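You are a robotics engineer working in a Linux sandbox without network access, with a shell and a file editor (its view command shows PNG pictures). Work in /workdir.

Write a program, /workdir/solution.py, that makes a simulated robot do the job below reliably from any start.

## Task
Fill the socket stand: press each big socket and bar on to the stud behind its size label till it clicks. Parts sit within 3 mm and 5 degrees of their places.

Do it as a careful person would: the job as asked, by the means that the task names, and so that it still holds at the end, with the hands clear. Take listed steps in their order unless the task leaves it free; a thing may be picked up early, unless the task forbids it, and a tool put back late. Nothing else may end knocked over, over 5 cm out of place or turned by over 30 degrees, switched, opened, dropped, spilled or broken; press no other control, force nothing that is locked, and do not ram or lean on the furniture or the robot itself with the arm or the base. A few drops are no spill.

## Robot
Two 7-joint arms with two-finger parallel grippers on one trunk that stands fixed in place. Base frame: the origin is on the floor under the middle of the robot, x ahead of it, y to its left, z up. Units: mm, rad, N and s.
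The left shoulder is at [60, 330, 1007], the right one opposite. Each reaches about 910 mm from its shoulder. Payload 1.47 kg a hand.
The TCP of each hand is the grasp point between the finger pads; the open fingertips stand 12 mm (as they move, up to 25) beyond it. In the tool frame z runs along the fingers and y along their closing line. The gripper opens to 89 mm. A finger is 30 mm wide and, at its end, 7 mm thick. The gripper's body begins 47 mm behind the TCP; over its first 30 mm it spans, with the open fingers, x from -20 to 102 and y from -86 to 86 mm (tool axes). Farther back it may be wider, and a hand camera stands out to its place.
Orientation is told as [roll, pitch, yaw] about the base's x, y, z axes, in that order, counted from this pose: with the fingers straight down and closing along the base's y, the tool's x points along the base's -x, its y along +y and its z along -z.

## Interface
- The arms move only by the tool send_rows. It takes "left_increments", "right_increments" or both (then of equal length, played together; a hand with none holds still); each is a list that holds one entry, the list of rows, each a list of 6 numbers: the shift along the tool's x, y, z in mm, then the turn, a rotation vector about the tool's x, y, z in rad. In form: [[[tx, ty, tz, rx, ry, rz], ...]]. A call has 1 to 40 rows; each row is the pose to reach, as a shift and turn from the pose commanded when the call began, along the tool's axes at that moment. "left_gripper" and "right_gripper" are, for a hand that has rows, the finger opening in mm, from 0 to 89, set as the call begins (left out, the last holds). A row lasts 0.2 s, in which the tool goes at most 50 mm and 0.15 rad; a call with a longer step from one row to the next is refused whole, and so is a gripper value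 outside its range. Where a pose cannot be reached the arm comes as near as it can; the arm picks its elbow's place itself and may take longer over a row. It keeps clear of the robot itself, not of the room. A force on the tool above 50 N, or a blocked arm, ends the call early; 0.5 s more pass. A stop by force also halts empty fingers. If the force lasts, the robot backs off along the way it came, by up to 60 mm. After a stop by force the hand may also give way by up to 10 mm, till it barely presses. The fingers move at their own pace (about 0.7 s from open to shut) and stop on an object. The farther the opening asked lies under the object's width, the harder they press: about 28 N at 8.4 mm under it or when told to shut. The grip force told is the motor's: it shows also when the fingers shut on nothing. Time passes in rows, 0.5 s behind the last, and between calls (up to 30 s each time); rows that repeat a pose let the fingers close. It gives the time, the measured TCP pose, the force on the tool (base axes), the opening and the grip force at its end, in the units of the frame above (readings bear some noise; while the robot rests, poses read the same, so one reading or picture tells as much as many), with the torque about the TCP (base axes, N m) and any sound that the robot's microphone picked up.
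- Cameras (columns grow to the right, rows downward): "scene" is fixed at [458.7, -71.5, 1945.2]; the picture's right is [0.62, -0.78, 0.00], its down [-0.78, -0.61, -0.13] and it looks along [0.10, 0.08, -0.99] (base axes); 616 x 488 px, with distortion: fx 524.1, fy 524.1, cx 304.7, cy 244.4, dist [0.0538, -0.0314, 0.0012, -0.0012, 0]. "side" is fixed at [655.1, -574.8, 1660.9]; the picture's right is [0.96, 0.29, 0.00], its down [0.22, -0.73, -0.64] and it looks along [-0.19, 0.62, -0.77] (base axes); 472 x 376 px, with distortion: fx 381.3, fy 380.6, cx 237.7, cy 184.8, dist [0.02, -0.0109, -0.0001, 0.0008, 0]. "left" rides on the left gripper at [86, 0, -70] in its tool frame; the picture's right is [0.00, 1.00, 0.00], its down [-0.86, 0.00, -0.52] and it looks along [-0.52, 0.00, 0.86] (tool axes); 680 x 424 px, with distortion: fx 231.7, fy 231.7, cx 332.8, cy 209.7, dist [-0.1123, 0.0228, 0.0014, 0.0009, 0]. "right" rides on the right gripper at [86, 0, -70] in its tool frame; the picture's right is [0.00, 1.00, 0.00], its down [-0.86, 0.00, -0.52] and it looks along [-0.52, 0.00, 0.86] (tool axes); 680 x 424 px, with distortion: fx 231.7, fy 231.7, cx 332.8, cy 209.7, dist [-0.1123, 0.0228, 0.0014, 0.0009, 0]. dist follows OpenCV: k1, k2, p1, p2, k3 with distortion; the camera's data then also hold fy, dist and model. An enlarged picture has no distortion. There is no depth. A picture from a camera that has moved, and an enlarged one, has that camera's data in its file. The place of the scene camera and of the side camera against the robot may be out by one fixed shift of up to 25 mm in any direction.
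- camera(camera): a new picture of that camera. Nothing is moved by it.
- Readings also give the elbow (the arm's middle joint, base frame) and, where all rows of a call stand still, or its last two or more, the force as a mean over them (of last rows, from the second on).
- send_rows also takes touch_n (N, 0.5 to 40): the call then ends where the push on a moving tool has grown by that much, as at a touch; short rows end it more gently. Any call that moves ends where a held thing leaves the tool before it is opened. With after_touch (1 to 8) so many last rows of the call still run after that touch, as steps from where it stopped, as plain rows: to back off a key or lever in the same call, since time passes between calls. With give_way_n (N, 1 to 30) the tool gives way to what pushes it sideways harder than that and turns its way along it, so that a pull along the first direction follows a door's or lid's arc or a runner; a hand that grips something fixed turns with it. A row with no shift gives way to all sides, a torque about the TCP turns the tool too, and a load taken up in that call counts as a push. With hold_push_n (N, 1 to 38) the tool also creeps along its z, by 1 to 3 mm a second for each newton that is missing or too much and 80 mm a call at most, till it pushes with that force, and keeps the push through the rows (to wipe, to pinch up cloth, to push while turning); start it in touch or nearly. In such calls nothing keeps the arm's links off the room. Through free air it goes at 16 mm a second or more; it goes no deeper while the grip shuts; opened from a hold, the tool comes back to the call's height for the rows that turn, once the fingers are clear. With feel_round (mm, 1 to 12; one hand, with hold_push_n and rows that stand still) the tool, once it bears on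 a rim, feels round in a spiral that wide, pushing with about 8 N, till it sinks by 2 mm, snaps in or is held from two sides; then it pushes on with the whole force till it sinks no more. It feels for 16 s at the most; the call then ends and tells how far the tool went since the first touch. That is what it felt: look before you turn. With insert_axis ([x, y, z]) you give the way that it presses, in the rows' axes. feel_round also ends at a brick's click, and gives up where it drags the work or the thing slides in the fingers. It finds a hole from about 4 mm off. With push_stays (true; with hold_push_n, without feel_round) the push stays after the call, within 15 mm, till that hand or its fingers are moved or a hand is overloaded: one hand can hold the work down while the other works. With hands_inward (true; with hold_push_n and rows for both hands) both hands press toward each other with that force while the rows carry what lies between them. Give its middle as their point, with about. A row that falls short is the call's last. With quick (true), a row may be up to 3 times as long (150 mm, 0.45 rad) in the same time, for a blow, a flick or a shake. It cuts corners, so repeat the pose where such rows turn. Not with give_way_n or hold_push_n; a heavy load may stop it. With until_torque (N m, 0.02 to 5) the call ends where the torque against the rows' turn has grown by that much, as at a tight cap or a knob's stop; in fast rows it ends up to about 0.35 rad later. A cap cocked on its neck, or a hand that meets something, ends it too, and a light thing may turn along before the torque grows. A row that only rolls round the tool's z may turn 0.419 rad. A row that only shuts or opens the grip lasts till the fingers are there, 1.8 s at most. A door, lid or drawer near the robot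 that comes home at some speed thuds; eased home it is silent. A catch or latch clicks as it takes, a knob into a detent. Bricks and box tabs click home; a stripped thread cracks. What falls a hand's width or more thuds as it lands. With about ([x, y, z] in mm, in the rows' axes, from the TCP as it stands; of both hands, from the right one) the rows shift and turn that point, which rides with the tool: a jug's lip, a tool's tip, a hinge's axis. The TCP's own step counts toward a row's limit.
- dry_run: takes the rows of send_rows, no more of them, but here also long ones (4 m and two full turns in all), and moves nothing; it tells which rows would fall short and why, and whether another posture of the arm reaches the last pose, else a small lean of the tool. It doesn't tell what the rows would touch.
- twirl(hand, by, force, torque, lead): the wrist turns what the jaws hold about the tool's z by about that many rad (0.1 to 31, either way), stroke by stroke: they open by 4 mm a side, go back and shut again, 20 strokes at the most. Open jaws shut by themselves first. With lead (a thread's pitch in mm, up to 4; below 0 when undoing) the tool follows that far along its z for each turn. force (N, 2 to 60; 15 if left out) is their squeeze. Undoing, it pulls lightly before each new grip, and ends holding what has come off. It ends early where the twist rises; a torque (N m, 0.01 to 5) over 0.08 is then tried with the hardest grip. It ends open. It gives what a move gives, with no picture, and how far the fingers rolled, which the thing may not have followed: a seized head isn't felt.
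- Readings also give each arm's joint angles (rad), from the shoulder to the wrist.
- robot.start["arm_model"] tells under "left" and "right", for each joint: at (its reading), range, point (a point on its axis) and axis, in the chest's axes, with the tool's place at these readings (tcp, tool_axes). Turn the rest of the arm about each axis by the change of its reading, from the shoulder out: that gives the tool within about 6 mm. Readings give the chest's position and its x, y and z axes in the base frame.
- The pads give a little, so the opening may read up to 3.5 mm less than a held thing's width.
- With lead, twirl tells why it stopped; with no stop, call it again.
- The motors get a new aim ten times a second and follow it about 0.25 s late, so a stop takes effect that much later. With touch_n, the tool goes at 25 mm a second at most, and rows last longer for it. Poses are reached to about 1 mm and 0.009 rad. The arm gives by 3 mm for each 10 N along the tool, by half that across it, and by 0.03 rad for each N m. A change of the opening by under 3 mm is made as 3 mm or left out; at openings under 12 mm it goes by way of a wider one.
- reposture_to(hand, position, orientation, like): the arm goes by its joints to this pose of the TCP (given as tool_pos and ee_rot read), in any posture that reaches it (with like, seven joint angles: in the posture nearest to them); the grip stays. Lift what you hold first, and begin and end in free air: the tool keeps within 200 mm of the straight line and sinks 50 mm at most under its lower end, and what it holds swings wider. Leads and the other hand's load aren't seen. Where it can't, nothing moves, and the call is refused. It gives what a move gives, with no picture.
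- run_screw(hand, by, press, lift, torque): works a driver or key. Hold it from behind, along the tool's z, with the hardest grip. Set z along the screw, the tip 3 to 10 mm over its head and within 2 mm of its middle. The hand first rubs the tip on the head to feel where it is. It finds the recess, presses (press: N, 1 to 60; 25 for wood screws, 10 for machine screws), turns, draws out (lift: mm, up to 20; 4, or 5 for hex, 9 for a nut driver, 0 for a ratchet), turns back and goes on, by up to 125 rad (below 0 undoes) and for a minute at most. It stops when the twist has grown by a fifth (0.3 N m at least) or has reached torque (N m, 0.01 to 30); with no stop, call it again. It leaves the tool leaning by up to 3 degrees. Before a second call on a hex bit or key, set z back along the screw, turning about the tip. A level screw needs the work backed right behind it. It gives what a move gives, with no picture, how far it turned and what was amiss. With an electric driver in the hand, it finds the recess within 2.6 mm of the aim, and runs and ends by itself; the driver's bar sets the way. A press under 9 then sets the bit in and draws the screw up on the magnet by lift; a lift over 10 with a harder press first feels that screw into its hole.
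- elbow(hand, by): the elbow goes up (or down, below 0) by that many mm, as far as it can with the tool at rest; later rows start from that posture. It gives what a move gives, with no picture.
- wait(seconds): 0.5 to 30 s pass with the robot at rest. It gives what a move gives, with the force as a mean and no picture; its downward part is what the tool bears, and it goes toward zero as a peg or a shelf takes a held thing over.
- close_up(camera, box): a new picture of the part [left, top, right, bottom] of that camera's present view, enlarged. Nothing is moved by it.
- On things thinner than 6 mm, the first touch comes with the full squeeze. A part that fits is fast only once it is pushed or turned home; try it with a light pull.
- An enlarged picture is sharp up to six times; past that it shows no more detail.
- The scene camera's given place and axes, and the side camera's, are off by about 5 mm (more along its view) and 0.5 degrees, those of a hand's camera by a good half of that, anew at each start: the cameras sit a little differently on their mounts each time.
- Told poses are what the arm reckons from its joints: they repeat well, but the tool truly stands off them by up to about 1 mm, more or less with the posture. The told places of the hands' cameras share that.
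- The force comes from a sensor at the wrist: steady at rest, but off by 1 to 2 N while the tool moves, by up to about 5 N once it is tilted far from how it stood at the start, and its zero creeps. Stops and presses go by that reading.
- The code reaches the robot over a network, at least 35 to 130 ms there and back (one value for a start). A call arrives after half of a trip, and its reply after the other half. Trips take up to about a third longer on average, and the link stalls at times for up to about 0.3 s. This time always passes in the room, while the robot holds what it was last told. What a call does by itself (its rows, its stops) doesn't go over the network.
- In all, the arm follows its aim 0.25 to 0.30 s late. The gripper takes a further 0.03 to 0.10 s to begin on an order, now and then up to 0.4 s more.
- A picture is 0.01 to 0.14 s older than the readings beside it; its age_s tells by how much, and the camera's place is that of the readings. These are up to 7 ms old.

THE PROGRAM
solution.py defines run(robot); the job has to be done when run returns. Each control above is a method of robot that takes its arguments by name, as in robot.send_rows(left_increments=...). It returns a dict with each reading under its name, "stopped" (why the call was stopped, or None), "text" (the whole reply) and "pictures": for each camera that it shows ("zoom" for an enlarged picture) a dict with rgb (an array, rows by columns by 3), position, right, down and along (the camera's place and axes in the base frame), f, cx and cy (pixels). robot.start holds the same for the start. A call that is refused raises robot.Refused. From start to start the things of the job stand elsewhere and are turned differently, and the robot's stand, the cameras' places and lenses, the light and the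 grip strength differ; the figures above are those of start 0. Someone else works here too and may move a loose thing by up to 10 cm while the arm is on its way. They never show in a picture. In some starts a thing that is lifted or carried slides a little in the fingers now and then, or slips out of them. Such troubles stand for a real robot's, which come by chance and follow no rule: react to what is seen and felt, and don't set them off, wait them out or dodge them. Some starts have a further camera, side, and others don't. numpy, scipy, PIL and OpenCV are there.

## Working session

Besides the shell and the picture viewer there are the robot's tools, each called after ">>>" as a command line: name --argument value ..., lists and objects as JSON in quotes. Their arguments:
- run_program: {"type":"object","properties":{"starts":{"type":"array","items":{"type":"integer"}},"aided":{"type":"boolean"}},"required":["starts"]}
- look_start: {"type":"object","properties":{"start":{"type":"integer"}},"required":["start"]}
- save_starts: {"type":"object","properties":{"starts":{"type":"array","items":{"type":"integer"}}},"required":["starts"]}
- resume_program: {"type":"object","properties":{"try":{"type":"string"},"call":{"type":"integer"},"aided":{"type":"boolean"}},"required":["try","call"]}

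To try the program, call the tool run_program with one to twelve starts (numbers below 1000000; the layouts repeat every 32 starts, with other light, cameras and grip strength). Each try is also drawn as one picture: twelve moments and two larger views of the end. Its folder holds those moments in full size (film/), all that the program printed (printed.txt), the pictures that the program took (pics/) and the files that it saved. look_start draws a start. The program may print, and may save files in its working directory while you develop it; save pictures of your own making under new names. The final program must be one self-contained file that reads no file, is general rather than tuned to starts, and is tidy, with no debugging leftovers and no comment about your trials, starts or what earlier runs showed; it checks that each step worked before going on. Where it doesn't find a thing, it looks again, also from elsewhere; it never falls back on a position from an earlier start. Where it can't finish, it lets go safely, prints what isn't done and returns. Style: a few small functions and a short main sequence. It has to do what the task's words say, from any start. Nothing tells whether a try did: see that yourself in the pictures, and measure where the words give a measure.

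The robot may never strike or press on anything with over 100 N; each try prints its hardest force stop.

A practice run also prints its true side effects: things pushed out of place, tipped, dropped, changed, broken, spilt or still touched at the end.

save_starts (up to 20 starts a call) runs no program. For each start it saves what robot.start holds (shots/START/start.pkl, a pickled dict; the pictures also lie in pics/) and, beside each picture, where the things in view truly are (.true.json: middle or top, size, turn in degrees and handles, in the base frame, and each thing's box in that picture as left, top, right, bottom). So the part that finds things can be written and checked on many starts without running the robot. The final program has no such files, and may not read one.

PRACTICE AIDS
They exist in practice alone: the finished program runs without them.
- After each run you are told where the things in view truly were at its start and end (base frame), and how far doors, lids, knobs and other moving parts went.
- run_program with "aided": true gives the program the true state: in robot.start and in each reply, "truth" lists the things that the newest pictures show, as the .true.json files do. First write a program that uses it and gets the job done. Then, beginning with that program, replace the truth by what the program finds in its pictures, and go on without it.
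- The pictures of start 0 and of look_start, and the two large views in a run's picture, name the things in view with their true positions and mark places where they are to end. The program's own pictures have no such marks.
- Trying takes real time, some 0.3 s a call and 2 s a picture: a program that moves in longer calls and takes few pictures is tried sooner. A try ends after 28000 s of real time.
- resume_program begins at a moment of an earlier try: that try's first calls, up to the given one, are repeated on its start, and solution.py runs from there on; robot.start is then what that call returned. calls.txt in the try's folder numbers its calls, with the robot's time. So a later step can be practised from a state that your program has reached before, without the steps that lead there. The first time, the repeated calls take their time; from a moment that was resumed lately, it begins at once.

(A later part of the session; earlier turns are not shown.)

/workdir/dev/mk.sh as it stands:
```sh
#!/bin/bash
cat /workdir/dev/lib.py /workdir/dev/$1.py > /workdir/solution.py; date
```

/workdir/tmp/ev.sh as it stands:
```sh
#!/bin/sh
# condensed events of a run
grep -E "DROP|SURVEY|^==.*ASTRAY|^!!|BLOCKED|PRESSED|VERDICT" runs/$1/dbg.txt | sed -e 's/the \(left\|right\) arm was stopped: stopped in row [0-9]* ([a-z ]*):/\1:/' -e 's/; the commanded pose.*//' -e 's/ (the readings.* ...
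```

>>> run_program --starts '[71,70,64,65,67,68,72,73]' --aided true

```text
start 71: the program ran to its end; ended at 967 s after 578 calls; force stops 0; side effects: none; picture: runs/024_start71/film.png
truly, at the start (base frame, mm): socket stand middle [531.0, 126.0, 916.0], turned -93.0 degrees; short ten millimetre socket middle [544.0, 360.0, 919.0], turned -80.0 degrees; short twelve millimetre socket middle [467.0, 406.0, 919.0], turned -101.0 degrees; short thirteen millimetre socket middle [472.0, -198.0, 919.0], turned -91.0 degrees; short fourteen millimetre socket middle [545.0, -100.0, 911.0], turned 104.0 degrees; short fifteen millimetre socket middle [439.0, -113.0, 919.0], turned -91.0 degrees; short seventeen millimetre socket middle [519.0, -155.0, 919.0], turned -121.0 degrees; short nineteen millimetre socket middle [448.0, 355.0, 919.0], turned -120.0 degrees; short twenty-two millimetre socket middle [511.0, 404.0, 919.0], turned -89.0 degrees; deep thirteen millimetre socket middle [717.0, -64.0, 938.0], turned -107.0 degrees; deep seventeen millimetre socket middle [617.0, 410.0, 912.0], turned -179.0 degrees; deep nineteen millimetre socket middle [535.0, 472.0, 938.0], turned -111.0 degrees; deep twenty-one millimetre socket middle [618.0, 355.0, 938.0], turned -102.0 degrees; deep twenty-four millimetre socket middle [651.0, 492.0, 938.0], turned -58.0 degrees; short half-inch bar middle [640.0, -181.0, 910.0], turned -27.0 degrees; long half-inch bar middle [659.0, -78.0, 962.0], turned -97.0 degrees
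truly, at the end (base frame, mm): socket stand middle [531.0, 126.0, 916.0], turned -93.0 degrees; short ten millimetre socket middle [514.0, 281.0, 939.0], turned -3.0 degrees; short twelve millimetre socket middle [511.0, 237.0, 939.0], turned 176.0 degrees; short thirteen millimetre socket middle [509.0, 193.0, 939.0], turned -93.0 degrees; short fourteen millimetre socket middle [506.0, 149.0, 939.0], turned -5.0 degrees; short fifteen millimetre socket middle [503.0, 105.0, 939.0], turned -93.0 degrees; short seventeen millimetre socket middle [501.0, 61.0, 939.0], turned -93.0 degrees; short nineteen millimetre socket middle [498.0, 17.0, 939.0], turned 176.0 degrees; short twenty-two millimetre socket middle [496.0, -27.0, 939.0], turned 178.0 degrees; deep thirteen millimetre socket middle [581.0, 273.0, 959.0], turned -4.0 degrees; deep seventeen millimetre socket middle [579.0, 222.0, 959.0], turned -5.0 degrees; deep nineteen millimetre socket middle [575.0, 173.0, 959.0], turned 178.0 degrees; deep twenty-one millimetre socket middle [573.0, 123.0, 959.0], turned 177.0 degrees; deep twenty-four millimetre socket middle [570.0, 73.0, 959.0], turned -94.0 degrees; short half-inch bar middle [567.0, 23.0, 958.0], turned -94.0 degrees; long half-inch bar middle [564.0, -26.0, 983.0], turned -92.0 degrees
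B 13 deep | #577 Not on their studs: none | VERDICT ALL SEATED | calls 578 pics 103 clock 967 cpu 66 elbow 1172 MB 380

start 70: the program ran to its end; ended at 2771 s after 1807 calls; force stops 0; side effects: ss short15 on the floor; picture: runs/024_start70/film.png
truly, at the start (base frame, mm): socket stand middle [634.0, 176.0, 916.0], turned -89.0 degrees; short ten millimetre socket middle [507.0, 376.0, 919.0], turned -99.0 degrees; short twelve millimetre socket middle [525.0, 500.0, 919.0], turned -81.0 degrees; short thirteen millimetre socket middle [634.0, -84.0, 919.0], turned -126.0 degrees; short fourteen millimetre socket middle [575.0, -103.0, 911.0], turned 159.0 degrees; short fifteen millimetre socket middle [502.0, -30.0, 919.0], turned -118.0 degrees; short seventeen millimetre socket middle [539.0, -165.0, 919.0], turned -85.0 degrees; short nineteen millimetre socket middle [513.0, 323.0, 913.0], turned -51.0 degrees; short twenty-two millimetre socket middle [601.0, 481.0, 919.0], turned -96.0 degrees; deep thirteen millimetre socket middle [751.0, -58.0, 938.0], turned -116.0 degrees; deep seventeen millimetre socket middle [689.0, 462.0, 938.0], turned -83.0 degrees; deep nineteen millimetre socket middle [543.0, 551.0, 938.0], turned -126.0 degrees; deep twenty-one millimetre socket middle [656.0, 397.0, 938.0], turned -77.0 degrees; deep twenty-four millimetre socket middle [655.0, 510.0, 938.0], turned -78.0 degrees; short half-inch bar middle [694.0, -109.0, 937.0], turned -44.0 degrees; long half-inch bar middle [702.0, -60.0, 962.0], turned -101.0 degrees
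truly, at the end (base frame, mm): socket stand middle [634.0, 176.0, 916.0], turned -89.0 degrees; short ten millimetre socket middle [604.0, 329.0, 939.0], turned -178.0 degrees; short twelve millimetre socket middle [605.0, 285.0, 939.0], turned 180.0 degrees; short thirteen millimetre socket middle [606.0, 241.0, 939.0], turned 180.0 degrees; short fourteen millimetre socket middle [607.0, 197.0, 939.0], turned 89.0 degrees; short fifteen millimetre socket middle [-568.0, -1305.0, 11.0], turned 51.0 degrees; short seventeen millimetre socket middle [609.0, 109.0, 939.0], turned -89.0 degrees; short nineteen millimetre socket middle [610.0, 65.0, 939.0], turned 0.0 degrees; short twenty-two millimetre socket middle [611.0, 21.0, 939.0], turned 180.0 degrees; deep thirteen millimetre socket middle [672.0, 327.0, 959.0], turned -86.0 degrees; deep seventeen millimetre socket middle [673.0, 277.0, 958.0], turned -87.0 degrees; deep nineteen millimetre socket middle [675.0, 227.0, 959.0], turned 179.0 degrees; deep twenty-one millimetre socket middle [676.0, 177.0, 959.0], turned 179.0 degrees; deep twenty-four millimetre socket middle [677.0, 127.0, 958.0], turned -178.0 degrees; short half-inch bar middle [678.0, 77.0, 958.0], turned -87.0 degrees; long half-inch bar middle [679.0, 27.0, 983.0], turned -89.0 degrees
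#78 10 is gone | #164 the left arm was stopped: stopped in row 7 (left hand): the held thing | #223 the left arm was stopped: stopped in row 8 (left hand): the held thing | #440 the left arm was stopped: stopped in row 21 (left hand): the held thin | press 13 True | B 13 deep | press 17 deep True | B 13 deep | #1806 Not on their studs: ['15'] | VERDICT 15 [-1176. -1459.  -928.] t90 | calls 1807 pics 568 clock 2771 cpu 345 elbow 1157 MB 704

start 64: the program ran to its end; ended at 1583 s after 952 calls; force stops 0; side effects: washer was pushed out of place; picture: runs/024_start64/film.png
truly, at the start (base frame, mm): socket stand middle [626.0, 72.0, 916.0], turned -84.0 degrees; short ten millimetre socket middle [589.0, 294.0, 919.0], turned -76.0 degrees; short twelve millimetre socket middle [553.0, 392.0, 919.0], turned -72.0 degrees; short thirteen millimetre socket middle [621.0, -245.0, 919.0], turned -71.0 degrees; short fourteen millimetre socket middle [574.0, -182.0, 911.0], turned 74.0 degrees; short fifteen millimetre socket middle [493.0, -142.0, 919.0], turned -128.0 degrees; short seventeen millimetre socket middle [675.0, -254.0, 919.0], turned -133.0 degrees; short nineteen millimetre socket middle [518.0, 304.0, 919.0], turned -95.0 degrees; short twenty-two millimetre socket middle [611.0, 349.0, 919.0], turned -86.0 degrees; deep thirteen millimetre socket middle [652.0, -185.0, 938.0], turned -87.0 degrees; deep seventeen millimetre socket middle [688.0, 326.0, 938.0], turned -91.0 degrees; deep nineteen millimetre socket middle [561.0, 450.0, 913.0], turned -49.0 degrees; deep twenty-one millimetre socket middle [644.0, 300.0, 938.0], turned -84.0 degrees; deep twenty-four millimetre socket middle [681.0, 430.0, 938.0], turned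 -94.0 degrees; short half-inch bar middle [762.0, -290.0, 937.0], turned -75.0 degrees; long half-inch bar middle [572.0, -272.0, 962.0], turned -64.0 degrees
truly, at the end (base frame, mm): socket stand middle [627.0, 72.0, 916.0], turned -84.0 degrees; short ten millimetre socket middle [585.0, 222.0, 939.0], turned -175.0 degrees; short twelve millimetre socket middle [589.0, 179.0, 939.0], turned -84.0 degrees; short thirteen millimetre socket middle [594.0, 135.0, 939.0], turned 97.0 degrees; short fourteen millimetre socket middle [598.0, 91.0, 939.0], turned -173.0 degrees; short fifteen millimetre socket middle [603.0, 47.0, 939.0], turned -84.0 degrees; short seventeen millimetre socket middle [607.0, 4.0, 939.0], turned 6.0 degrees; short nineteen millimetre socket middle [612.0, -40.0, 939.0], turned -175.0 degrees; short twenty-two millimetre socket middle [617.0, -84.0, 939.0], turned -86.0 degrees; deep thirteen millimetre socket middle [653.0, 225.0, 959.0], turned -84.0 degrees; deep seventeen millimetre socket middle [658.0, 176.0, 958.0], turned -175.0 degrees; deep nineteen millimetre socket middle [663.0, 126.0, 959.0], turned -174.0 degrees; deep twenty-one millimetre socket middle [668.0, 76.0, 958.0], turned -172.0 degrees; deep twenty-four millimetre socket middle [673.0, 27.0, 958.0], turned -173.0 degrees; short half-inch bar middle [679.0, -23.0, 958.0], turned 4.0 degrees; long half-inch bar middle [684.0, -73.0, 983.0], turned -84.0 degrees
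#85 the left arm was stopped: stopped in row 22 (left hand): the held thin | #356 the left arm was stopped: stopped in row 19 (left hand): the held thin | #491 the left arm was stopped: stopped in row 5 (left hand): the held thing | #587 bar 75 has slid in the fingers | #657 the left arm was stopped: stopped in row 13 (left hand): the held thin | #864 bar 125 does not go on its stud | #951 Not on their studs: none | VERDICT ALL SEATED | calls 952 pics 224 clock 1583 cpu 128 elbow 1152 MB 478

start 65: the program ran to its end; ended at 1180 s after 744 calls; force stops 0; side effects: none; picture: runs/024_start65/film.png
truly, at the start (base frame, mm): socket stand middle [537.0, 173.0, 916.0], turned -89.0 degrees; short ten millimetre socket middle [648.0, 427.0, 919.0], turned -76.0 degrees; short twelve millimetre socket middle [505.0, 457.0, 919.0], turned -84.0 degrees; short thirteen millimetre socket middle [490.0, -120.0, 919.0], turned -71.0 degrees; short fourteen millimetre socket middle [587.0, -50.0, 919.0], turned -114.0 degrees; short fifteen millimetre socket middle [526.0, -54.0, 911.0], turned 118.0 degrees; short seventeen millimetre socket middle [523.0, -174.0, 912.0], turned -31.0 degrees; short nineteen millimetre socket middle [491.0, 408.0, 919.0], turned -111.0 degrees; short twenty-two millimetre socket middle [659.0, 337.0, 919.0], turned -132.0 degrees; deep thirteen millimetre socket middle [634.0, -74.0, 938.0], turned -102.0 degrees; deep seventeen millimetre socket middle [645.0, 482.0, 938.0], turned -91.0 degrees; deep nineteen millimetre socket middle [562.0, 514.0, 938.0], turned -74.0 degrees; deep twenty-one millimetre socket middle [684.0, 281.0, 938.0], turned -65.0 degrees; deep twenty-four millimetre socket middle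 [691.0, 525.0, 938.0], turned -89.0 degrees; short half-inch bar middle [700.0, -91.0, 937.0], turned -119.0 degrees; long half-inch bar middle [698.0, 20.0, 962.0], turned -73.0 degrees
truly, at the end (base frame, mm): socket stand middle [537.0, 173.0, 916.0], turned -89.0 degrees; short ten millimetre socket middle [508.0, 327.0, 939.0], turned -178.0 degrees; short twelve millimetre socket middle [509.0, 283.0, 939.0], turned -89.0 degrees; short thirteen millimetre socket middle [510.0, 239.0, 939.0], turned -89.0 degrees; short fourteen millimetre socket middle [511.0, 195.0, 939.0], turned 179.0 degrees; short fifteen millimetre socket middle [512.0, 151.0, 939.0], turned -90.0 degrees; short seventeen millimetre socket middle [512.0, 107.0, 939.0], turned 0.0 degrees; short nineteen millimetre socket middle [513.0, 63.0, 939.0], turned -179.0 degrees; short twenty-two millimetre socket middle [514.0, 19.0, 939.0], turned 179.0 degrees; deep thirteen millimetre socket middle [576.0, 324.0, 959.0], turned -87.0 degrees; deep seventeen millimetre socket middle [578.0, 273.0, 959.0], turned -178.0 degrees; deep nineteen millimetre socket middle [579.0, 224.0, 959.0], turned -179.0 degrees; deep twenty-one millimetre socket middle [579.0, 174.0, 959.0], turned -89.0 degrees; deep twenty-four millimetre socket middle [580.0, 124.0, 959.0], turned -179.0 degrees; short half-inch bar middle [581.0, 74.0, 958.0], turned -89.0 degrees; long half-inch bar middle [582.0, 24.0, 983.0], turned -89.0 degrees
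#113 the left arm was stopped: stopped in row 12 (left hand): the held thin | #250 the left arm was stopped: stopped in row 5 (left hand): the held thing | #505 the left arm was stopped: stopped in row 9 (left hand): the held thing | #587 the left arm was stopped: stopped in row 6 (left hand): the held thing | #743 Not on their studs: none | VERDICT ALL SEATED | calls 744 pics 177 clock 1180 cpu 105 elbow 1175 MB 482

start 67: the program ran to its end; ended at 902 s after 557 calls; force stops 0; side effects: none; picture: runs/024_start67/film.png
truly, at the start (base frame, mm): socket stand middle [582.0, 24.0, 916.0], turned -97.0 degrees; short ten millimetre socket middle [570.0, 274.0, 919.0], turned -99.0 degrees; short twelve millimetre socket middle [540.0, 318.0, 919.0], turned -80.0 degrees; short thirteen millimetre socket middle [501.0, -338.0, 911.0], turned -170.0 degrees; short fourteen millimetre socket middle [586.0, -217.0, 911.0], turned 61.0 degrees; short fifteen millimetre socket middle [494.0, -202.0, 919.0], turned -147.0 degrees; short seventeen millimetre socket middle [598.0, -303.0, 919.0], turned -115.0 degrees; short nineteen millimetre socket middle [497.0, 260.0, 919.0], turned -107.0 degrees; short twenty-two millimetre socket middle [592.0, 340.0, 919.0], turned -112.0 degrees; deep thirteen millimetre socket middle [740.0, -126.0, 938.0], turned -102.0 degrees; deep seventeen millimetre socket middle [676.0, 337.0, 938.0], turned -91.0 degrees; deep nineteen millimetre socket middle [495.0, 383.0, 938.0], turned -113.0 degrees; deep twenty-one millimetre socket middle [700.0, 274.0, 938.0], turned -70.0 degrees; deep twenty-four millimetre socket middle [681.0, 384.0, 938.0], turned -88.0 degrees; short half-inch bar middle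 [672.0, -304.0, 937.0], turned -103.0 degrees; long half-inch bar middle [721.0, -296.0, 962.0], turned -106.0 degrees
truly, at the end (base frame, mm): socket stand middle [582.0, 24.0, 916.0], turned -97.0 degrees; short ten millimetre socket middle [575.0, 180.0, 939.0], turned 174.0 degrees; short twelve millimetre socket middle [569.0, 136.0, 939.0], turned -6.0 degrees; short thirteen millimetre socket middle [564.0, 93.0, 939.0], turned -7.0 degrees; short fourteen millimetre socket middle [559.0, 49.0, 939.0], turned -95.0 degrees; short fifteen millimetre socket middle [553.0, 5.0, 939.0], turned -96.0 degrees; short seventeen millimetre socket middle [548.0, -38.0, 939.0], turned -96.0 degrees; short nineteen millimetre socket middle [543.0, -82.0, 939.0], turned 172.0 degrees; short twenty-two millimetre socket middle [537.0, -126.0, 939.0], turned 172.0 degrees; deep thirteen millimetre socket middle [642.0, 168.0, 959.0], turned -96.0 degrees; deep seventeen millimetre socket middle [635.0, 118.0, 959.0], turned -95.0 degrees; deep nineteen millimetre socket middle [630.0, 69.0, 959.0], turned 171.0 degrees; deep twenty-one millimetre socket middle [623.0, 19.0, 959.0], turned -98.0 degrees; deep twenty-four millimetre socket middle [618.0, -31.0, 959.0], turned 173.0 degrees; short half-inch bar middle [611.0, -80.0, 958.0], turned -7.0 degrees; long half-inch bar middle [605.0, -130.0, 983.0], turned -96.0 degrees
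#77 10 is gone | #556 Not on their studs: none | VERDICT ALL SEATED | calls 557 pics 114 clock 902 cpu 72 elbow 1189 MB 440

start 68: the program ran to its end; ended at 918 s after 553 calls; force stops 0; side effects: none; picture: runs/024_start68/film.png
truly, at the start (base frame, mm): socket stand middle [555.0, 130.0, 916.0], turned -90.0 degrees; short ten millimetre socket middle [663.0, 286.0, 919.0], turned -99.0 degrees; short twelve millimetre socket middle [483.0, 424.0, 919.0], turned -99.0 degrees; short thirteen millimetre socket middle [513.0, -177.0, 919.0], turned -76.0 degrees; short fourteen millimetre socket middle [599.0, -97.0, 919.0], turned -86.0 degrees; short fifteen millimetre socket middle [493.0, -113.0, 919.0], turned -78.0 degrees; short seventeen millimetre socket middle [569.0, -194.0, 919.0], turned -88.0 degrees; short nineteen millimetre socket middle [513.0, 359.0, 919.0], turned -78.0 degrees; short twenty-two millimetre socket middle [568.0, 397.0, 915.0], turned -115.0 degrees; deep thirteen millimetre socket middle [776.0, -10.0, 938.0], turned -124.0 degrees; deep seventeen millimetre socket middle [647.0, 417.0, 912.0], turned -179.0 degrees; deep nineteen millimetre socket middle [541.0, 471.0, 938.0], turned -71.0 degrees; deep twenty-one millimetre socket middle [690.0, 369.0, 938.0], turned -75.0 degrees; deep twenty-four millimetre socket middle [680.0, 483.0, 938.0], turned -56.0 degrees; short half-inch bar middle [643.0, -190.0, 910.0], turned 120.0 degrees; long half-inch bar middle [697.0, -70.0, 962.0], turned -95.0 degrees
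truly, at the end (base frame, mm): socket stand middle [555.0, 130.0, 916.0], turned -90.0 degrees; short ten millimetre socket middle [529.0, 284.0, 939.0], turned -178.0 degrees; short twelve millimetre socket middle [529.0, 240.0, 939.0], turned 179.0 degrees; short thirteen millimetre socket middle [529.0, 196.0, 939.0], turned -89.0 degrees; short fourteen millimetre socket middle [529.0, 152.0, 939.0], turned -90.0 degrees; short fifteen millimetre socket middle [529.0, 108.0, 939.0], turned -90.0 degrees; short seventeen millimetre socket middle [529.0, 64.0, 939.0], turned 0.0 degrees; short nineteen millimetre socket middle [529.0, 21.0, 939.0], turned 179.0 degrees; short twenty-two millimetre socket middle [529.0, -24.0, 939.0], turned -92.0 degrees; deep thirteen millimetre socket middle [597.0, 280.0, 959.0], turned -92.0 degrees; deep seventeen millimetre socket middle [597.0, 230.0, 959.0], turned -2.0 degrees; deep nineteen millimetre socket middle [597.0, 180.0, 958.0], turned -88.0 degrees; deep twenty-one millimetre socket middle [597.0, 130.0, 959.0], turned -91.0 degrees; deep twenty-four millimetre socket middle [597.0, 80.0, 959.0], turned -90.0 degrees; short half-inch bar middle [597.0, 30.0, 958.0], turned 0.0 degrees; long half-inch bar middle [597.0, -20.0, 983.0], turned -89.0 degrees
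#552 Not on their studs: none | VERDICT ALL SEATED | calls 553 pics 99 clock 918 cpu 61 elbow 1162 MB 376

start 72: the program ran to its end; ended at 955 s after 570 calls; force stops 0; side effects: none; picture: runs/024_start72/film.png
truly, at the start (base frame, mm): socket stand middle [497.0, 23.0, 916.0], turned -82.0 degrees; short ten millimetre socket middle [531.0, 263.0, 919.0], turned -92.0 degrees; short twelve millimetre socket middle [456.0, 317.0, 911.0], turned 94.0 degrees; short thirteen millimetre socket middle [439.0, -268.0, 919.0], turned -117.0 degrees; short fourteen millimetre socket middle [500.0, -207.0, 919.0], turned -113.0 degrees; short fifteen millimetre socket middle [416.0, -207.0, 919.0], turned -97.0 degrees; short seventeen millimetre socket middle [530.0, -270.0, 919.0], turned -101.0 degrees; short nineteen millimetre socket middle [384.0, 287.0, 919.0], turned -102.0 degrees; short twenty-two millimetre socket middle [504.0, 314.0, 915.0], turned -105.0 degrees; deep thirteen millimetre socket middle [578.0, -212.0, 938.0], turned -92.0 degrees; deep seventeen millimetre socket middle [567.0, 305.0, 938.0], turned -78.0 degrees; deep nineteen millimetre socket middle [427.0, 422.0, 913.0], turned 34.0 degrees; deep twenty-one millimetre socket middle [588.0, 254.0, 938.0], turned -71.0 degrees; deep twenty-four millimetre socket middle [568.0, 365.0, 938.0], turned -70.0 degrees; short half-inch bar middle [546.0, -328.0, 910.0], turned 167.0 degrees; long half-inch bar middle [646.0, -139.0, 962.0], turned -98.0 degrees
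truly, at the end (base frame, mm): socket stand middle [497.0, 23.0, 916.0], turned -82.0 degrees; short ten millimetre socket middle [450.0, 172.0, 939.0], turned -81.0 degrees; short twelve millimetre socket middle [456.0, 128.0, 939.0], turned 98.0 degrees; short thirteen millimetre socket middle [463.0, 85.0, 939.0], turned -83.0 degrees; short fourteen millimetre socket middle [469.0, 41.0, 939.0], turned -80.0 degrees; short fifteen millimetre socket middle [475.0, -2.0, 939.0], turned -81.0 degrees; short seventeen millimetre socket middle [481.0, -46.0, 939.0], turned -81.0 degrees; short nineteen millimetre socket middle [487.0, -90.0, 939.0], turned -171.0 degrees; short twenty-two millimetre socket middle [493.0, -133.0, 939.0], turned 8.0 degrees; deep thirteen millimetre socket middle [518.0, 177.0, 959.0], turned -84.0 degrees; deep seventeen millimetre socket middle [526.0, 127.0, 959.0], turned -83.0 degrees; deep nineteen millimetre socket middle [532.0, 78.0, 959.0], turned -80.0 degrees; deep twenty-one millimetre socket middle [539.0, 29.0, 959.0], turned -82.0 degrees; deep twenty-four millimetre socket middle [546.0, -21.0, 959.0], turned -83.0 degrees; short half-inch bar middle [553.0, -70.0, 958.0], turned -81.0 degrees; long half-inch bar middle [560.0, -120.0, 983.0], turned -81.0 degrees
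#569 Not on their studs: none | VERDICT ALL SEATED | calls 570 pics 100 clock 955 cpu 63 elbow 1125 MB 374

start 73: the program ran to its end; ended at 3074 s after 2098 calls; force stops 0; side effects: ss short22 on the floor; picture: runs/024_start73/film.png
truly, at the start (base frame, mm): socket stand middle [630.0, 66.0, 916.0], turned -85.0 degrees; short ten millimetre socket middle [492.0, 252.0, 911.0], turned -21.0 degrees; short twelve millimetre socket middle [525.0, 363.0, 919.0], turned -99.0 degrees; short thirteen millimetre socket middle [512.0, -267.0, 919.0], turned -120.0 degrees; short fourteen millimetre socket middle [506.0, -63.0, 919.0], turned -87.0 degrees; short fifteen millimetre socket middle [504.0, -173.0, 919.0], turned -117.0 degrees; short seventeen millimetre socket middle [568.0, -210.0, 912.0], turned 0.0 degrees; short nineteen millimetre socket middle [493.0, 307.0, 919.0], turned -116.0 degrees; short twenty-two millimetre socket middle [595.0, 370.0, 919.0], turned -91.0 degrees; deep thirteen millimetre socket middle [703.0, -167.0, 938.0], turned -122.0 degrees; deep seventeen millimetre socket middle [651.0, 347.0, 938.0], turned -65.0 degrees; deep nineteen millimetre socket middle [615.0, 463.0, 938.0], turned -89.0 degrees; deep twenty-one millimetre socket middle [674.0, 293.0, 938.0], turned -80.0 degrees; deep twenty-four millimetre socket middle [520.0, 429.0, 938.0], turned -117.0 degrees; short half-inch bar middle [624.0, -278.0, 910.0], turned -28.0 degrees; long half-inch bar middle [722.0, -243.0, 962.0], turned -76.0 degrees
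truly, at the end (base frame, mm): socket stand middle [630.0, 66.0, 916.0], turned -85.0 degrees; short ten millimetre socket middle [591.0, 218.0, 939.0], turned -175.0 degrees; short twelve millimetre socket middle [595.0, 174.0, 939.0], turned -84.0 degrees; short thirteen millimetre socket middle [598.0, 130.0, 939.0], turned -176.0 degrees; short fourteen millimetre socket middle [602.0, 86.0, 939.0], turned -86.0 degrees; short fifteen millimetre socket middle [605.0, 42.0, 939.0], turned -86.0 degrees; short seventeen millimetre socket middle [609.0, -2.0, 939.0], turned -175.0 degrees; short nineteen millimetre socket middle [613.0, -45.0, 939.0], turned -176.0 degrees; short twenty-two millimetre socket middle [185.0, 257.0, 15.0], turned -68.0 degrees; deep thirteen millimetre socket middle [659.0, 219.0, 959.0], turned -175.0 degrees; deep seventeen millimetre socket middle [663.0, 169.0, 959.0], turned -83.0 degrees; deep nineteen millimetre socket middle [667.0, 120.0, 959.0], turned -175.0 degrees; deep twenty-one millimetre socket middle [671.0, 70.0, 959.0], turned -86.0 degrees; deep twenty-four millimetre socket middle [676.0, 20.0, 958.0], turned -173.0 degrees; short half-inch bar middle [680.0, -30.0, 958.0], turned 5.0 degrees; long half-inch bar middle [684.0, -80.0, 983.0], turned -86.0 degrees
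#85 the left arm was stopped: stopped in row 5 (left hand): the held thing | #140 13 is gone | #278 the left arm was stopped: stopped in row 20 (left hand): the held thin | #377 the left arm was stopped: stopped in row 4 (left hand): the held thing | #502 the right arm was stopped: stopped in row 20 (right hand): the held th | #751 the left arm was stopped: stopped in row 5 (left hand): the held thing | #888 the left arm was stopped: stopped in row 20 (left hand): the held thin | #2097 Not on their studs: ['22'] | VERDICT 22 [-432.  347. -924.] t90 | calls 2098 pics 693 clock 3074 cpu 391 elbow 1113 MB 755
```

```bash
cd /workdir; python3 tmp/slips.py '024*'; for r in 64 70 73; do echo "-- $r"; tmp/ev.sh 024_start$r; grep -E "truth\]|SHORT|ODD" runs/024_start$r/dbg.txt | cut -c1-170 | head -8; done
```

```text
024_start64 10       seat  row 22 lift  27 went 218 at [-440   20   66]      moved   7 tilt   0 
024_start64 10       seat  row 19 lift  28 went 197 at [-239   -8   68]      moved  56 tilt   0 
024_start64 21 deep  seat  row  5 lift  27 went  29 at [-218   68  106]      moved  29 tilt   0 
024_start64 19 deep  stand row 13 lift  51 went  28 at [-412   -4   83]      moved  47 tilt  90 
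024_start65 12       seat  row 12 lift  51 went 110 at [-187   24   91] OVER moved  27 tilt   0 
024_start65 22       seat  row  5 lift  29 went  40 at [-124  103   68]      moved  35 tilt   0 
024_start65 19 deep  seat  row  9 lift  29 went 104 at [-265  102  107]      moved  48 tilt   0 
024_start65 24 deep  seat  row  6 lift  28 went  54 at [-294  162  107]      moved  50 tilt   0 
024_start70 13       seat  row  7 lift  31 went  81 at [204 -67  71]      moved  46 tilt   0 
024_start70 15       seat  row  8 lift  28 went  80 at [138 -86  67]      moved 1744 tilt  90 FLOOR
024_start70 19       stand row 21 lift  32 went 174 at [-437  -15   64]      moved  19 tilt   0 
024_start73 12       seat  row  5 lift  29 went  36 at [-277  -54   68]      moved  36 tilt   0 
024_start73 22       seat  row 20 lift  28 went 290 at [-26 -87  68]      moved 394 tilt  90 FLOOR
024_start73 10       stand row  4 lift  33 went  33 at [-213  -88   65]      moved  35 tilt  90 
024_start73 17       seat  row 20 lift  52 went 199 at [ 69 -39  92] OVER moved  80 tilt  90 
024_start73 17       seat  row  5 lift  32 went  45 at [-214  -74   71]      moved  44 tilt   0 
024_start73 13 deep  seat  row 20 lift  67 went 257 at [-73 -67 145] OVER moved  16 tilt   0 
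-- 64
!! left: the held thing left the tool
!! left: the held thing left the tool
!! left: the held thing left the tool
!! bar 75 has slid in the fingers
!! left: the held thing left the tool
!! bar 125 does not go on its stud
!! Not on their studs: none
VERDICT ALL SEATED
-- 70
!! 10 is gone
!! left: the held thing left the tool
!! left: the held thing left the tool
 SURVEY MISS 15 [-568.0, -1305.0, 11.0] 90
!! left: the held thing left the tool
 PRESSED 13 True click True TRUE [0.4 0.2 0. ] t0 y-1
 BLOCKED 13 deep
 PRESSED 17 deep True click True TRUE [1.1 0.1 0.5] t0 y2
 BLOCKED 13 deep
!! Not on their studs: ['15']
VERDICT 15 [-1176. -1459. -928.] t90
   [truth] 10 moved [507.0, 376.0, 919.0] -> [591.0, 401.0, 919.0] tilt 0 yaw -99.0->-100.0 (call 77)
-- 73
!! left: the held thing left the tool
!! 13 is gone
!! left: the held thing left the tool
 SURVEY MISS 22 [185.0, 257.0, 15.0] 90
!! left: the held thing left the tool
!! right: the held thing left the tool
!! left: the held thing left the tool
!! left: the held thing left the tool
!! Not on their studs: ['22']
VERDICT 22 [-432. 347. -924.] t90
   [truth] 13 moved [512.0, -267.0, 919.0] -> [473.0, -219.0, 919.0] tilt 0 yaw -120.0->-129.0 (call 139)
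```

```bash
cd /workdir && grep -E "^survey|^==|plan|^!!|slide|let go|ENGAGED" runs/024_start64/dbg.txt | cut -c1-150 | sed -n '1,200p' | grep -n -A3 -B3 -E "bar|survey|right" | head -120
```

```text
1:survey #72 t=110: 10; 12; 13; 14(L); 15; 17; 19; 22; 13 deep; 17 deep; 19 deep(L); 21 deep; 24 deep; bar 75; bar 125;
2-== 10 #72 t=110 
3-   plan left [590.6 294.3 938.2  20.    0. ] -> [587.  222.4 958.3 -77.7   0. ] seat cost 0
4-   slide [0.] 0.34
5-!! the left arm was stopped: stopped in row 22 (left hand): the held thing left the tool; the commanded pose is now the measured one
6:survey #134 t=211: 10; 12; 13; 14(L); 15; 17; 19; 22; 13 deep; 17 deep; 19 deep(L); 21 deep; 24 deep; bar 75; bar 125;
7-== 12 #134 t=211 
8-   plan left [554.6 392.  938.2 -35.    0. ] -> [591.4 178.7 957.8 -48.1   0. ] seat cost 0
9-   slide [0.] 0.91
10-   ENGAGED 12 True click True pitch 0 depth 0.1 TRUE [0.4 0.9 0. ] t0 y0
11-   let go F [ 3.8 -1.2  0.6] [590.1 178.1 957.6 -48.1   0.2] J[ 0.2  0.3  0.1  1.7 -0.   1.1 -0.5]
12-== 13 #157 t=261 
13:   plan right [ 621.1 -246.2  938.2 -100.    10. ] -> [593.7 133.4 958.2  66.5  10. ] seat cost 4
14-   slide [-0.5] 0.65
15-   ENGAGED 13 True click True pitch 10 depth -0.7 TRUE [ 0.7 -1.2  0. ] t0 y1
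16-   let go F [ 4.5  5.2 -0.7] [593.  134.  957.8  66.3  10.6] J[ 0.5  0.8  0.4  1.  -0.2  1.2 -0.4]
--
20-   ENGAGED 15 True click True pitch -0 depth 0.6 TRUE [1.1 0.7 0. ] t2 y0
21-   let go F [ 2.7 -2.   0.7] [602.7  47.9 958.7 -47.2   0.6] J[ 0.3  0.5  0.2  1.4 -0.1  1.2 -0.3]
22-== 17 #212 t=359 
23:   plan right [ 674.8 -255.3  938.2  -50.     0. ] -> [607.4   2.2 958.2  88.5   0. ] seat cost 1
24-   slide [0.] 0.74
25-   ENGAGED 17 True click True pitch 0 depth -0.3 TRUE [ 0.4 -0.7  0. ] t0 y0
26-   let go F [ 3.3  3.  -2. ] [606.8   2.5 958.1  88.4   0. ] J[ 0.4  0.6  0.2  1.2 -0.1  1.3 -0.9]
--
35-   ENGAGED 22 True click True pitch 10 depth -0.5 TRUE [1.  1.3 0. ] t0 y-2
36-   let go F [ 2.2 -3.1  0.6] [616.5 -83.9 956.8 -54.    9.9] J[ 0.4  0.7  0.3  1.1 -0.2  1.2 -0.2]
37-== 14 #292 t=497 
38:   plan right [ 570.6 -192.8  926.6   74.3    0. ] -> [ 530.7 -183.4  926.6   20.     0. ] lay cost 9
39-   let go F [-0.9  0.4  0.3] [ 531.6 -183.3  926.7   20.3   -0. ] J[ 0.3  0.1 -0.   2.   0.   1.  -0.1]
40-== 14 #306 t=528 
41:   plan right [ 551.8 -178.6  930.8   22.3  -30. ] -> [ 524.2 -166.8  928.2  -40.    60. ] stand cost 0
42-   let go F [-0.3  0.3 -0.6] [ 524.6 -167.2  928.2  -40.    59.9] J[ 0.5  0.1  0.3  2.3 -1.3  1.1  2.3]
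43-== 14 #319 t=553 
44:   plan right [ 539.5 -181.7  938.2   35.    10. ] -> [598.3  89.7 958.2  69.5  10. ] seat cost 2
45-   slide [0.] 0.66
46-   ENGAGED 14 True click True pitch 10 depth -0.4 TRUE [ 0.2 -0.8  0. ] t0 y1
47-   let go F [1.5 2.8 0.1] [597.8  90.4 958.2  69.4  10.2] J[ 0.6  0.7  0.1  1.2  0.1  1.1 -0.6]
48-== 10 #344 t=594 
49-   plan left [609.4 506.1 938.2  35.    0. ] -> [586.8 222.5 957.8 -59.1   0. ] seat cost 0
50-!! the left arm was stopped: stopped in row 19 (left hand): the held thing left the tool; the commanded pose is now the measured one
51:survey #402 t=678: 10; 13 deep; 17 deep; 19 deep(L); 21 deep; 24 deep; bar 75; bar 125;
52-== 10 #402 t=678 
53-   plan left [613.6 363.  938.2 -60.    0. ] -> [586.7 222.4 957.7 -71.    0. ] seat cost 1
54-   slide [0.] 0.92
--
67-== 21 deep #480 t=820 
68-   plan left [645.7 300.6 977.2 -20.   10. ] -> [670.3  76.3 996.7 -20.   10. ] seat cost 1
69-!! the left arm was stopped: stopped in row 5 (left hand): the held thing left the tool; the commanded pose is now the measured one
70:survey #542 t=901: 19 deep(L); 21 deep; 24 deep; bar 75; bar 125;
71-== 24 deep #542 t=901 
72-   plan left [682.6 429.4 977.2  45.   10. ] -> [675.5  26.7 996.5 -33.   10. ] seat cost 2
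73-   slide [0.] 0.77
74-   ENGAGED 24 deep True click True pitch 10 depth -0.6 TRUE [0.3 0.8 0.5] t0 y1
75-   let go F [ 2.9 -2.4  0. ] [674.4  26.1 997.1 -37.5  10. ] J[ 0.4  0.6  0.1  1.1 -0.   1.2 -0.2]
76:== bar 75 #568 t=952 
77:   plan right [ 761.6 -291.2  963.2   -0.    20. ] -> [678.5 -24.6 983.2  80.5  20. ] seat cost 3
78-   slide [24.] 0.21
79-   let go F [-0.4  0.5  0.8] [ 678.3 -261.   992.4   -0.1   20.5] J[ 0.2  0.3 -0.1  1.8 -0.   0.8  0.1]
80:!! bar 75 has slid in the fingers
81:survey #634 t=1050: 19 deep(L); 21 deep; bar 75; bar 125;
82-== 19 deep #634 t=1050 
83-   plan left [565.6 451.  926.5   8.6   0. ] -> [579.4 463.4 926.5 100.    0. ] lay cost 7
84-   let go F [-0.3 -0.4 -1.2] [579.4 463.8 926.7  99.7  -0.2] J[ 0.   0.3 -0.3  1.8  0.1  1.1  1.4]
85-== 19 deep #646 t=1080 
86-   plan left [586.3 453.2 930.7 -81.1 -30. ] -> [565.9 511.8 944.7 -40.   60. ] stand cost 1
87-!! the left arm was stopped: stopped in row 13 (left hand): the held thing left the tool; the commanded pose is now the measured one
88:survey #702 t=1160: 19 deep(L); 21 deep; bar 75; bar 125;
89-== 21 deep #702 t=1160 
90-   plan left [646.2 300.8 977.2  20.   10. ] -> [670.4  76.2 996.5 -66.6  10. ] seat cost 1
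91-   slide [0.] 0.84
92-   ENGAGED 21 deep True click True pitch 10 depth -0.7 TRUE [0.6 0.7 0.5] t0 y2
93-   let go F [ 2.8 -1.9  0.2] [668.7  75.5 996.1 -66.1  10.2] J[ 0.2  0.6  0.3  1.2 -0.   1.2 -0.8]
94:== bar 75 #726 t=1205 
95:   plan right [ 668.  -260.8  963.2  -15.    20. ] -> [678.6 -24.5 983.1  78.   20. ] seat cost 3
96-   slide [0.] 0.93
97:   ENGAGED bar 75 True click True pitch 20 depth -5.0 TRUE [ 0.5 -1.4  0.5] t0 y-2
98-   let go F [ 5.7  3.9 -0.4] [678.  -24.  978.6  78.   20.4] J[ 0.2  0.6  0.3  1.2  0.1  1.1 -1. ]
99-== 19 deep #755 t=1255 
100-   plan left [608.5 432.1 930.7 -62.1 -30. ] -> [576.8 461.8 944.7  80.   60. ] stand cost 0
--
104-   slide [0.] 0.67
105-   ENGAGED 19 deep True click True pitch 10 depth -0.5 TRUE [0.4 1.  0.5] t0 y0
106-   let go F [ 2.6 -1.1  0.8] [663.6 125.6 996.2 -68.    9.8] J[ 0.1  0.5  0.2  1.3  0.   1.2 -0.9]
107:== bar 125 #796 t=1333 
108:   plan right [ 571.4 -273.1 1013.2   25.    20. ] -> [ 683.8  -74.3 1033.1    5.    20. ] seat cost 2
109-   slide [0.] 0.97
110:   ENGAGED bar 125 False click False pitch 20 depth 12.6 TRUE [ 5.   2.8 12.5] t0 y14
111-   let go F [-0.8  0.3 -2.3] [ 580.4 -260.3 1013.4    0.3   19.8] J[ 0.  -0.1  0.1  2.1 -0.1  0.8  0.2]
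112:!! bar 125 does not go on its stud
113:survey #913 t=1515: bar 125;
114:== bar 125 #913 t=1515 
115:   plan right [ 580.  -260.7 1013.2   15.    20. ] -> [ 683.8  -74.3 1033.1   13.4   20. ] seat cost 2
116-   slide [0.] 0.98
117:   ENGAGED bar 125 True click True pitch 20 depth -3.7 TRUE [ 0.3 -0.2  0.5] t0 y0
118-   let go F [ 4.   2.  -1.8] [ 684.6  -72.7 1029.    15.6   20.2] J[ 0.3  0.4  0.1  1.4 -0.1  1.   0.2]
119-!! Not on their studs: none
```

```bash
cd /workdir; ls; wc -l src/*.py; cat mk.sh; ls runs | tail -30
```

```text
__pycache__
dev
mk.sh
pics
runs
shots
solution.py
src
src_v015
src_v018
src_v021
src_v022
src_v023
start0
tmp
  130 src/a_head.py
  297 src/b_see.py
  328 src/c_arm.py
  652 src/d_job.py
  113 src/z_debug.py
 1520 total
#!/bin/sh
cd /workdir; cat src/a_head.py src/b_see.py src/c_arm.py src/d_job.py > solution.py
[ "$1" = final ] || cat src/z_debug.py $1 >> solution.py
python3 -m py_compile solution.py && wc -l solution.py
020_start18
020_start19
020_start2
020_start5
021_start20
021_start21
021_start22
021_start23
021_start24
021_start25
022_start26
022_start27
022_start28
022_start29
022_start30
022_start31
023_start34
023_start37
023_start39
023_start43
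023_start44
023_start60
024_start64
024_start65
024_start67
024_start68
024_start70
024_start71
024_start72
024_start73
```

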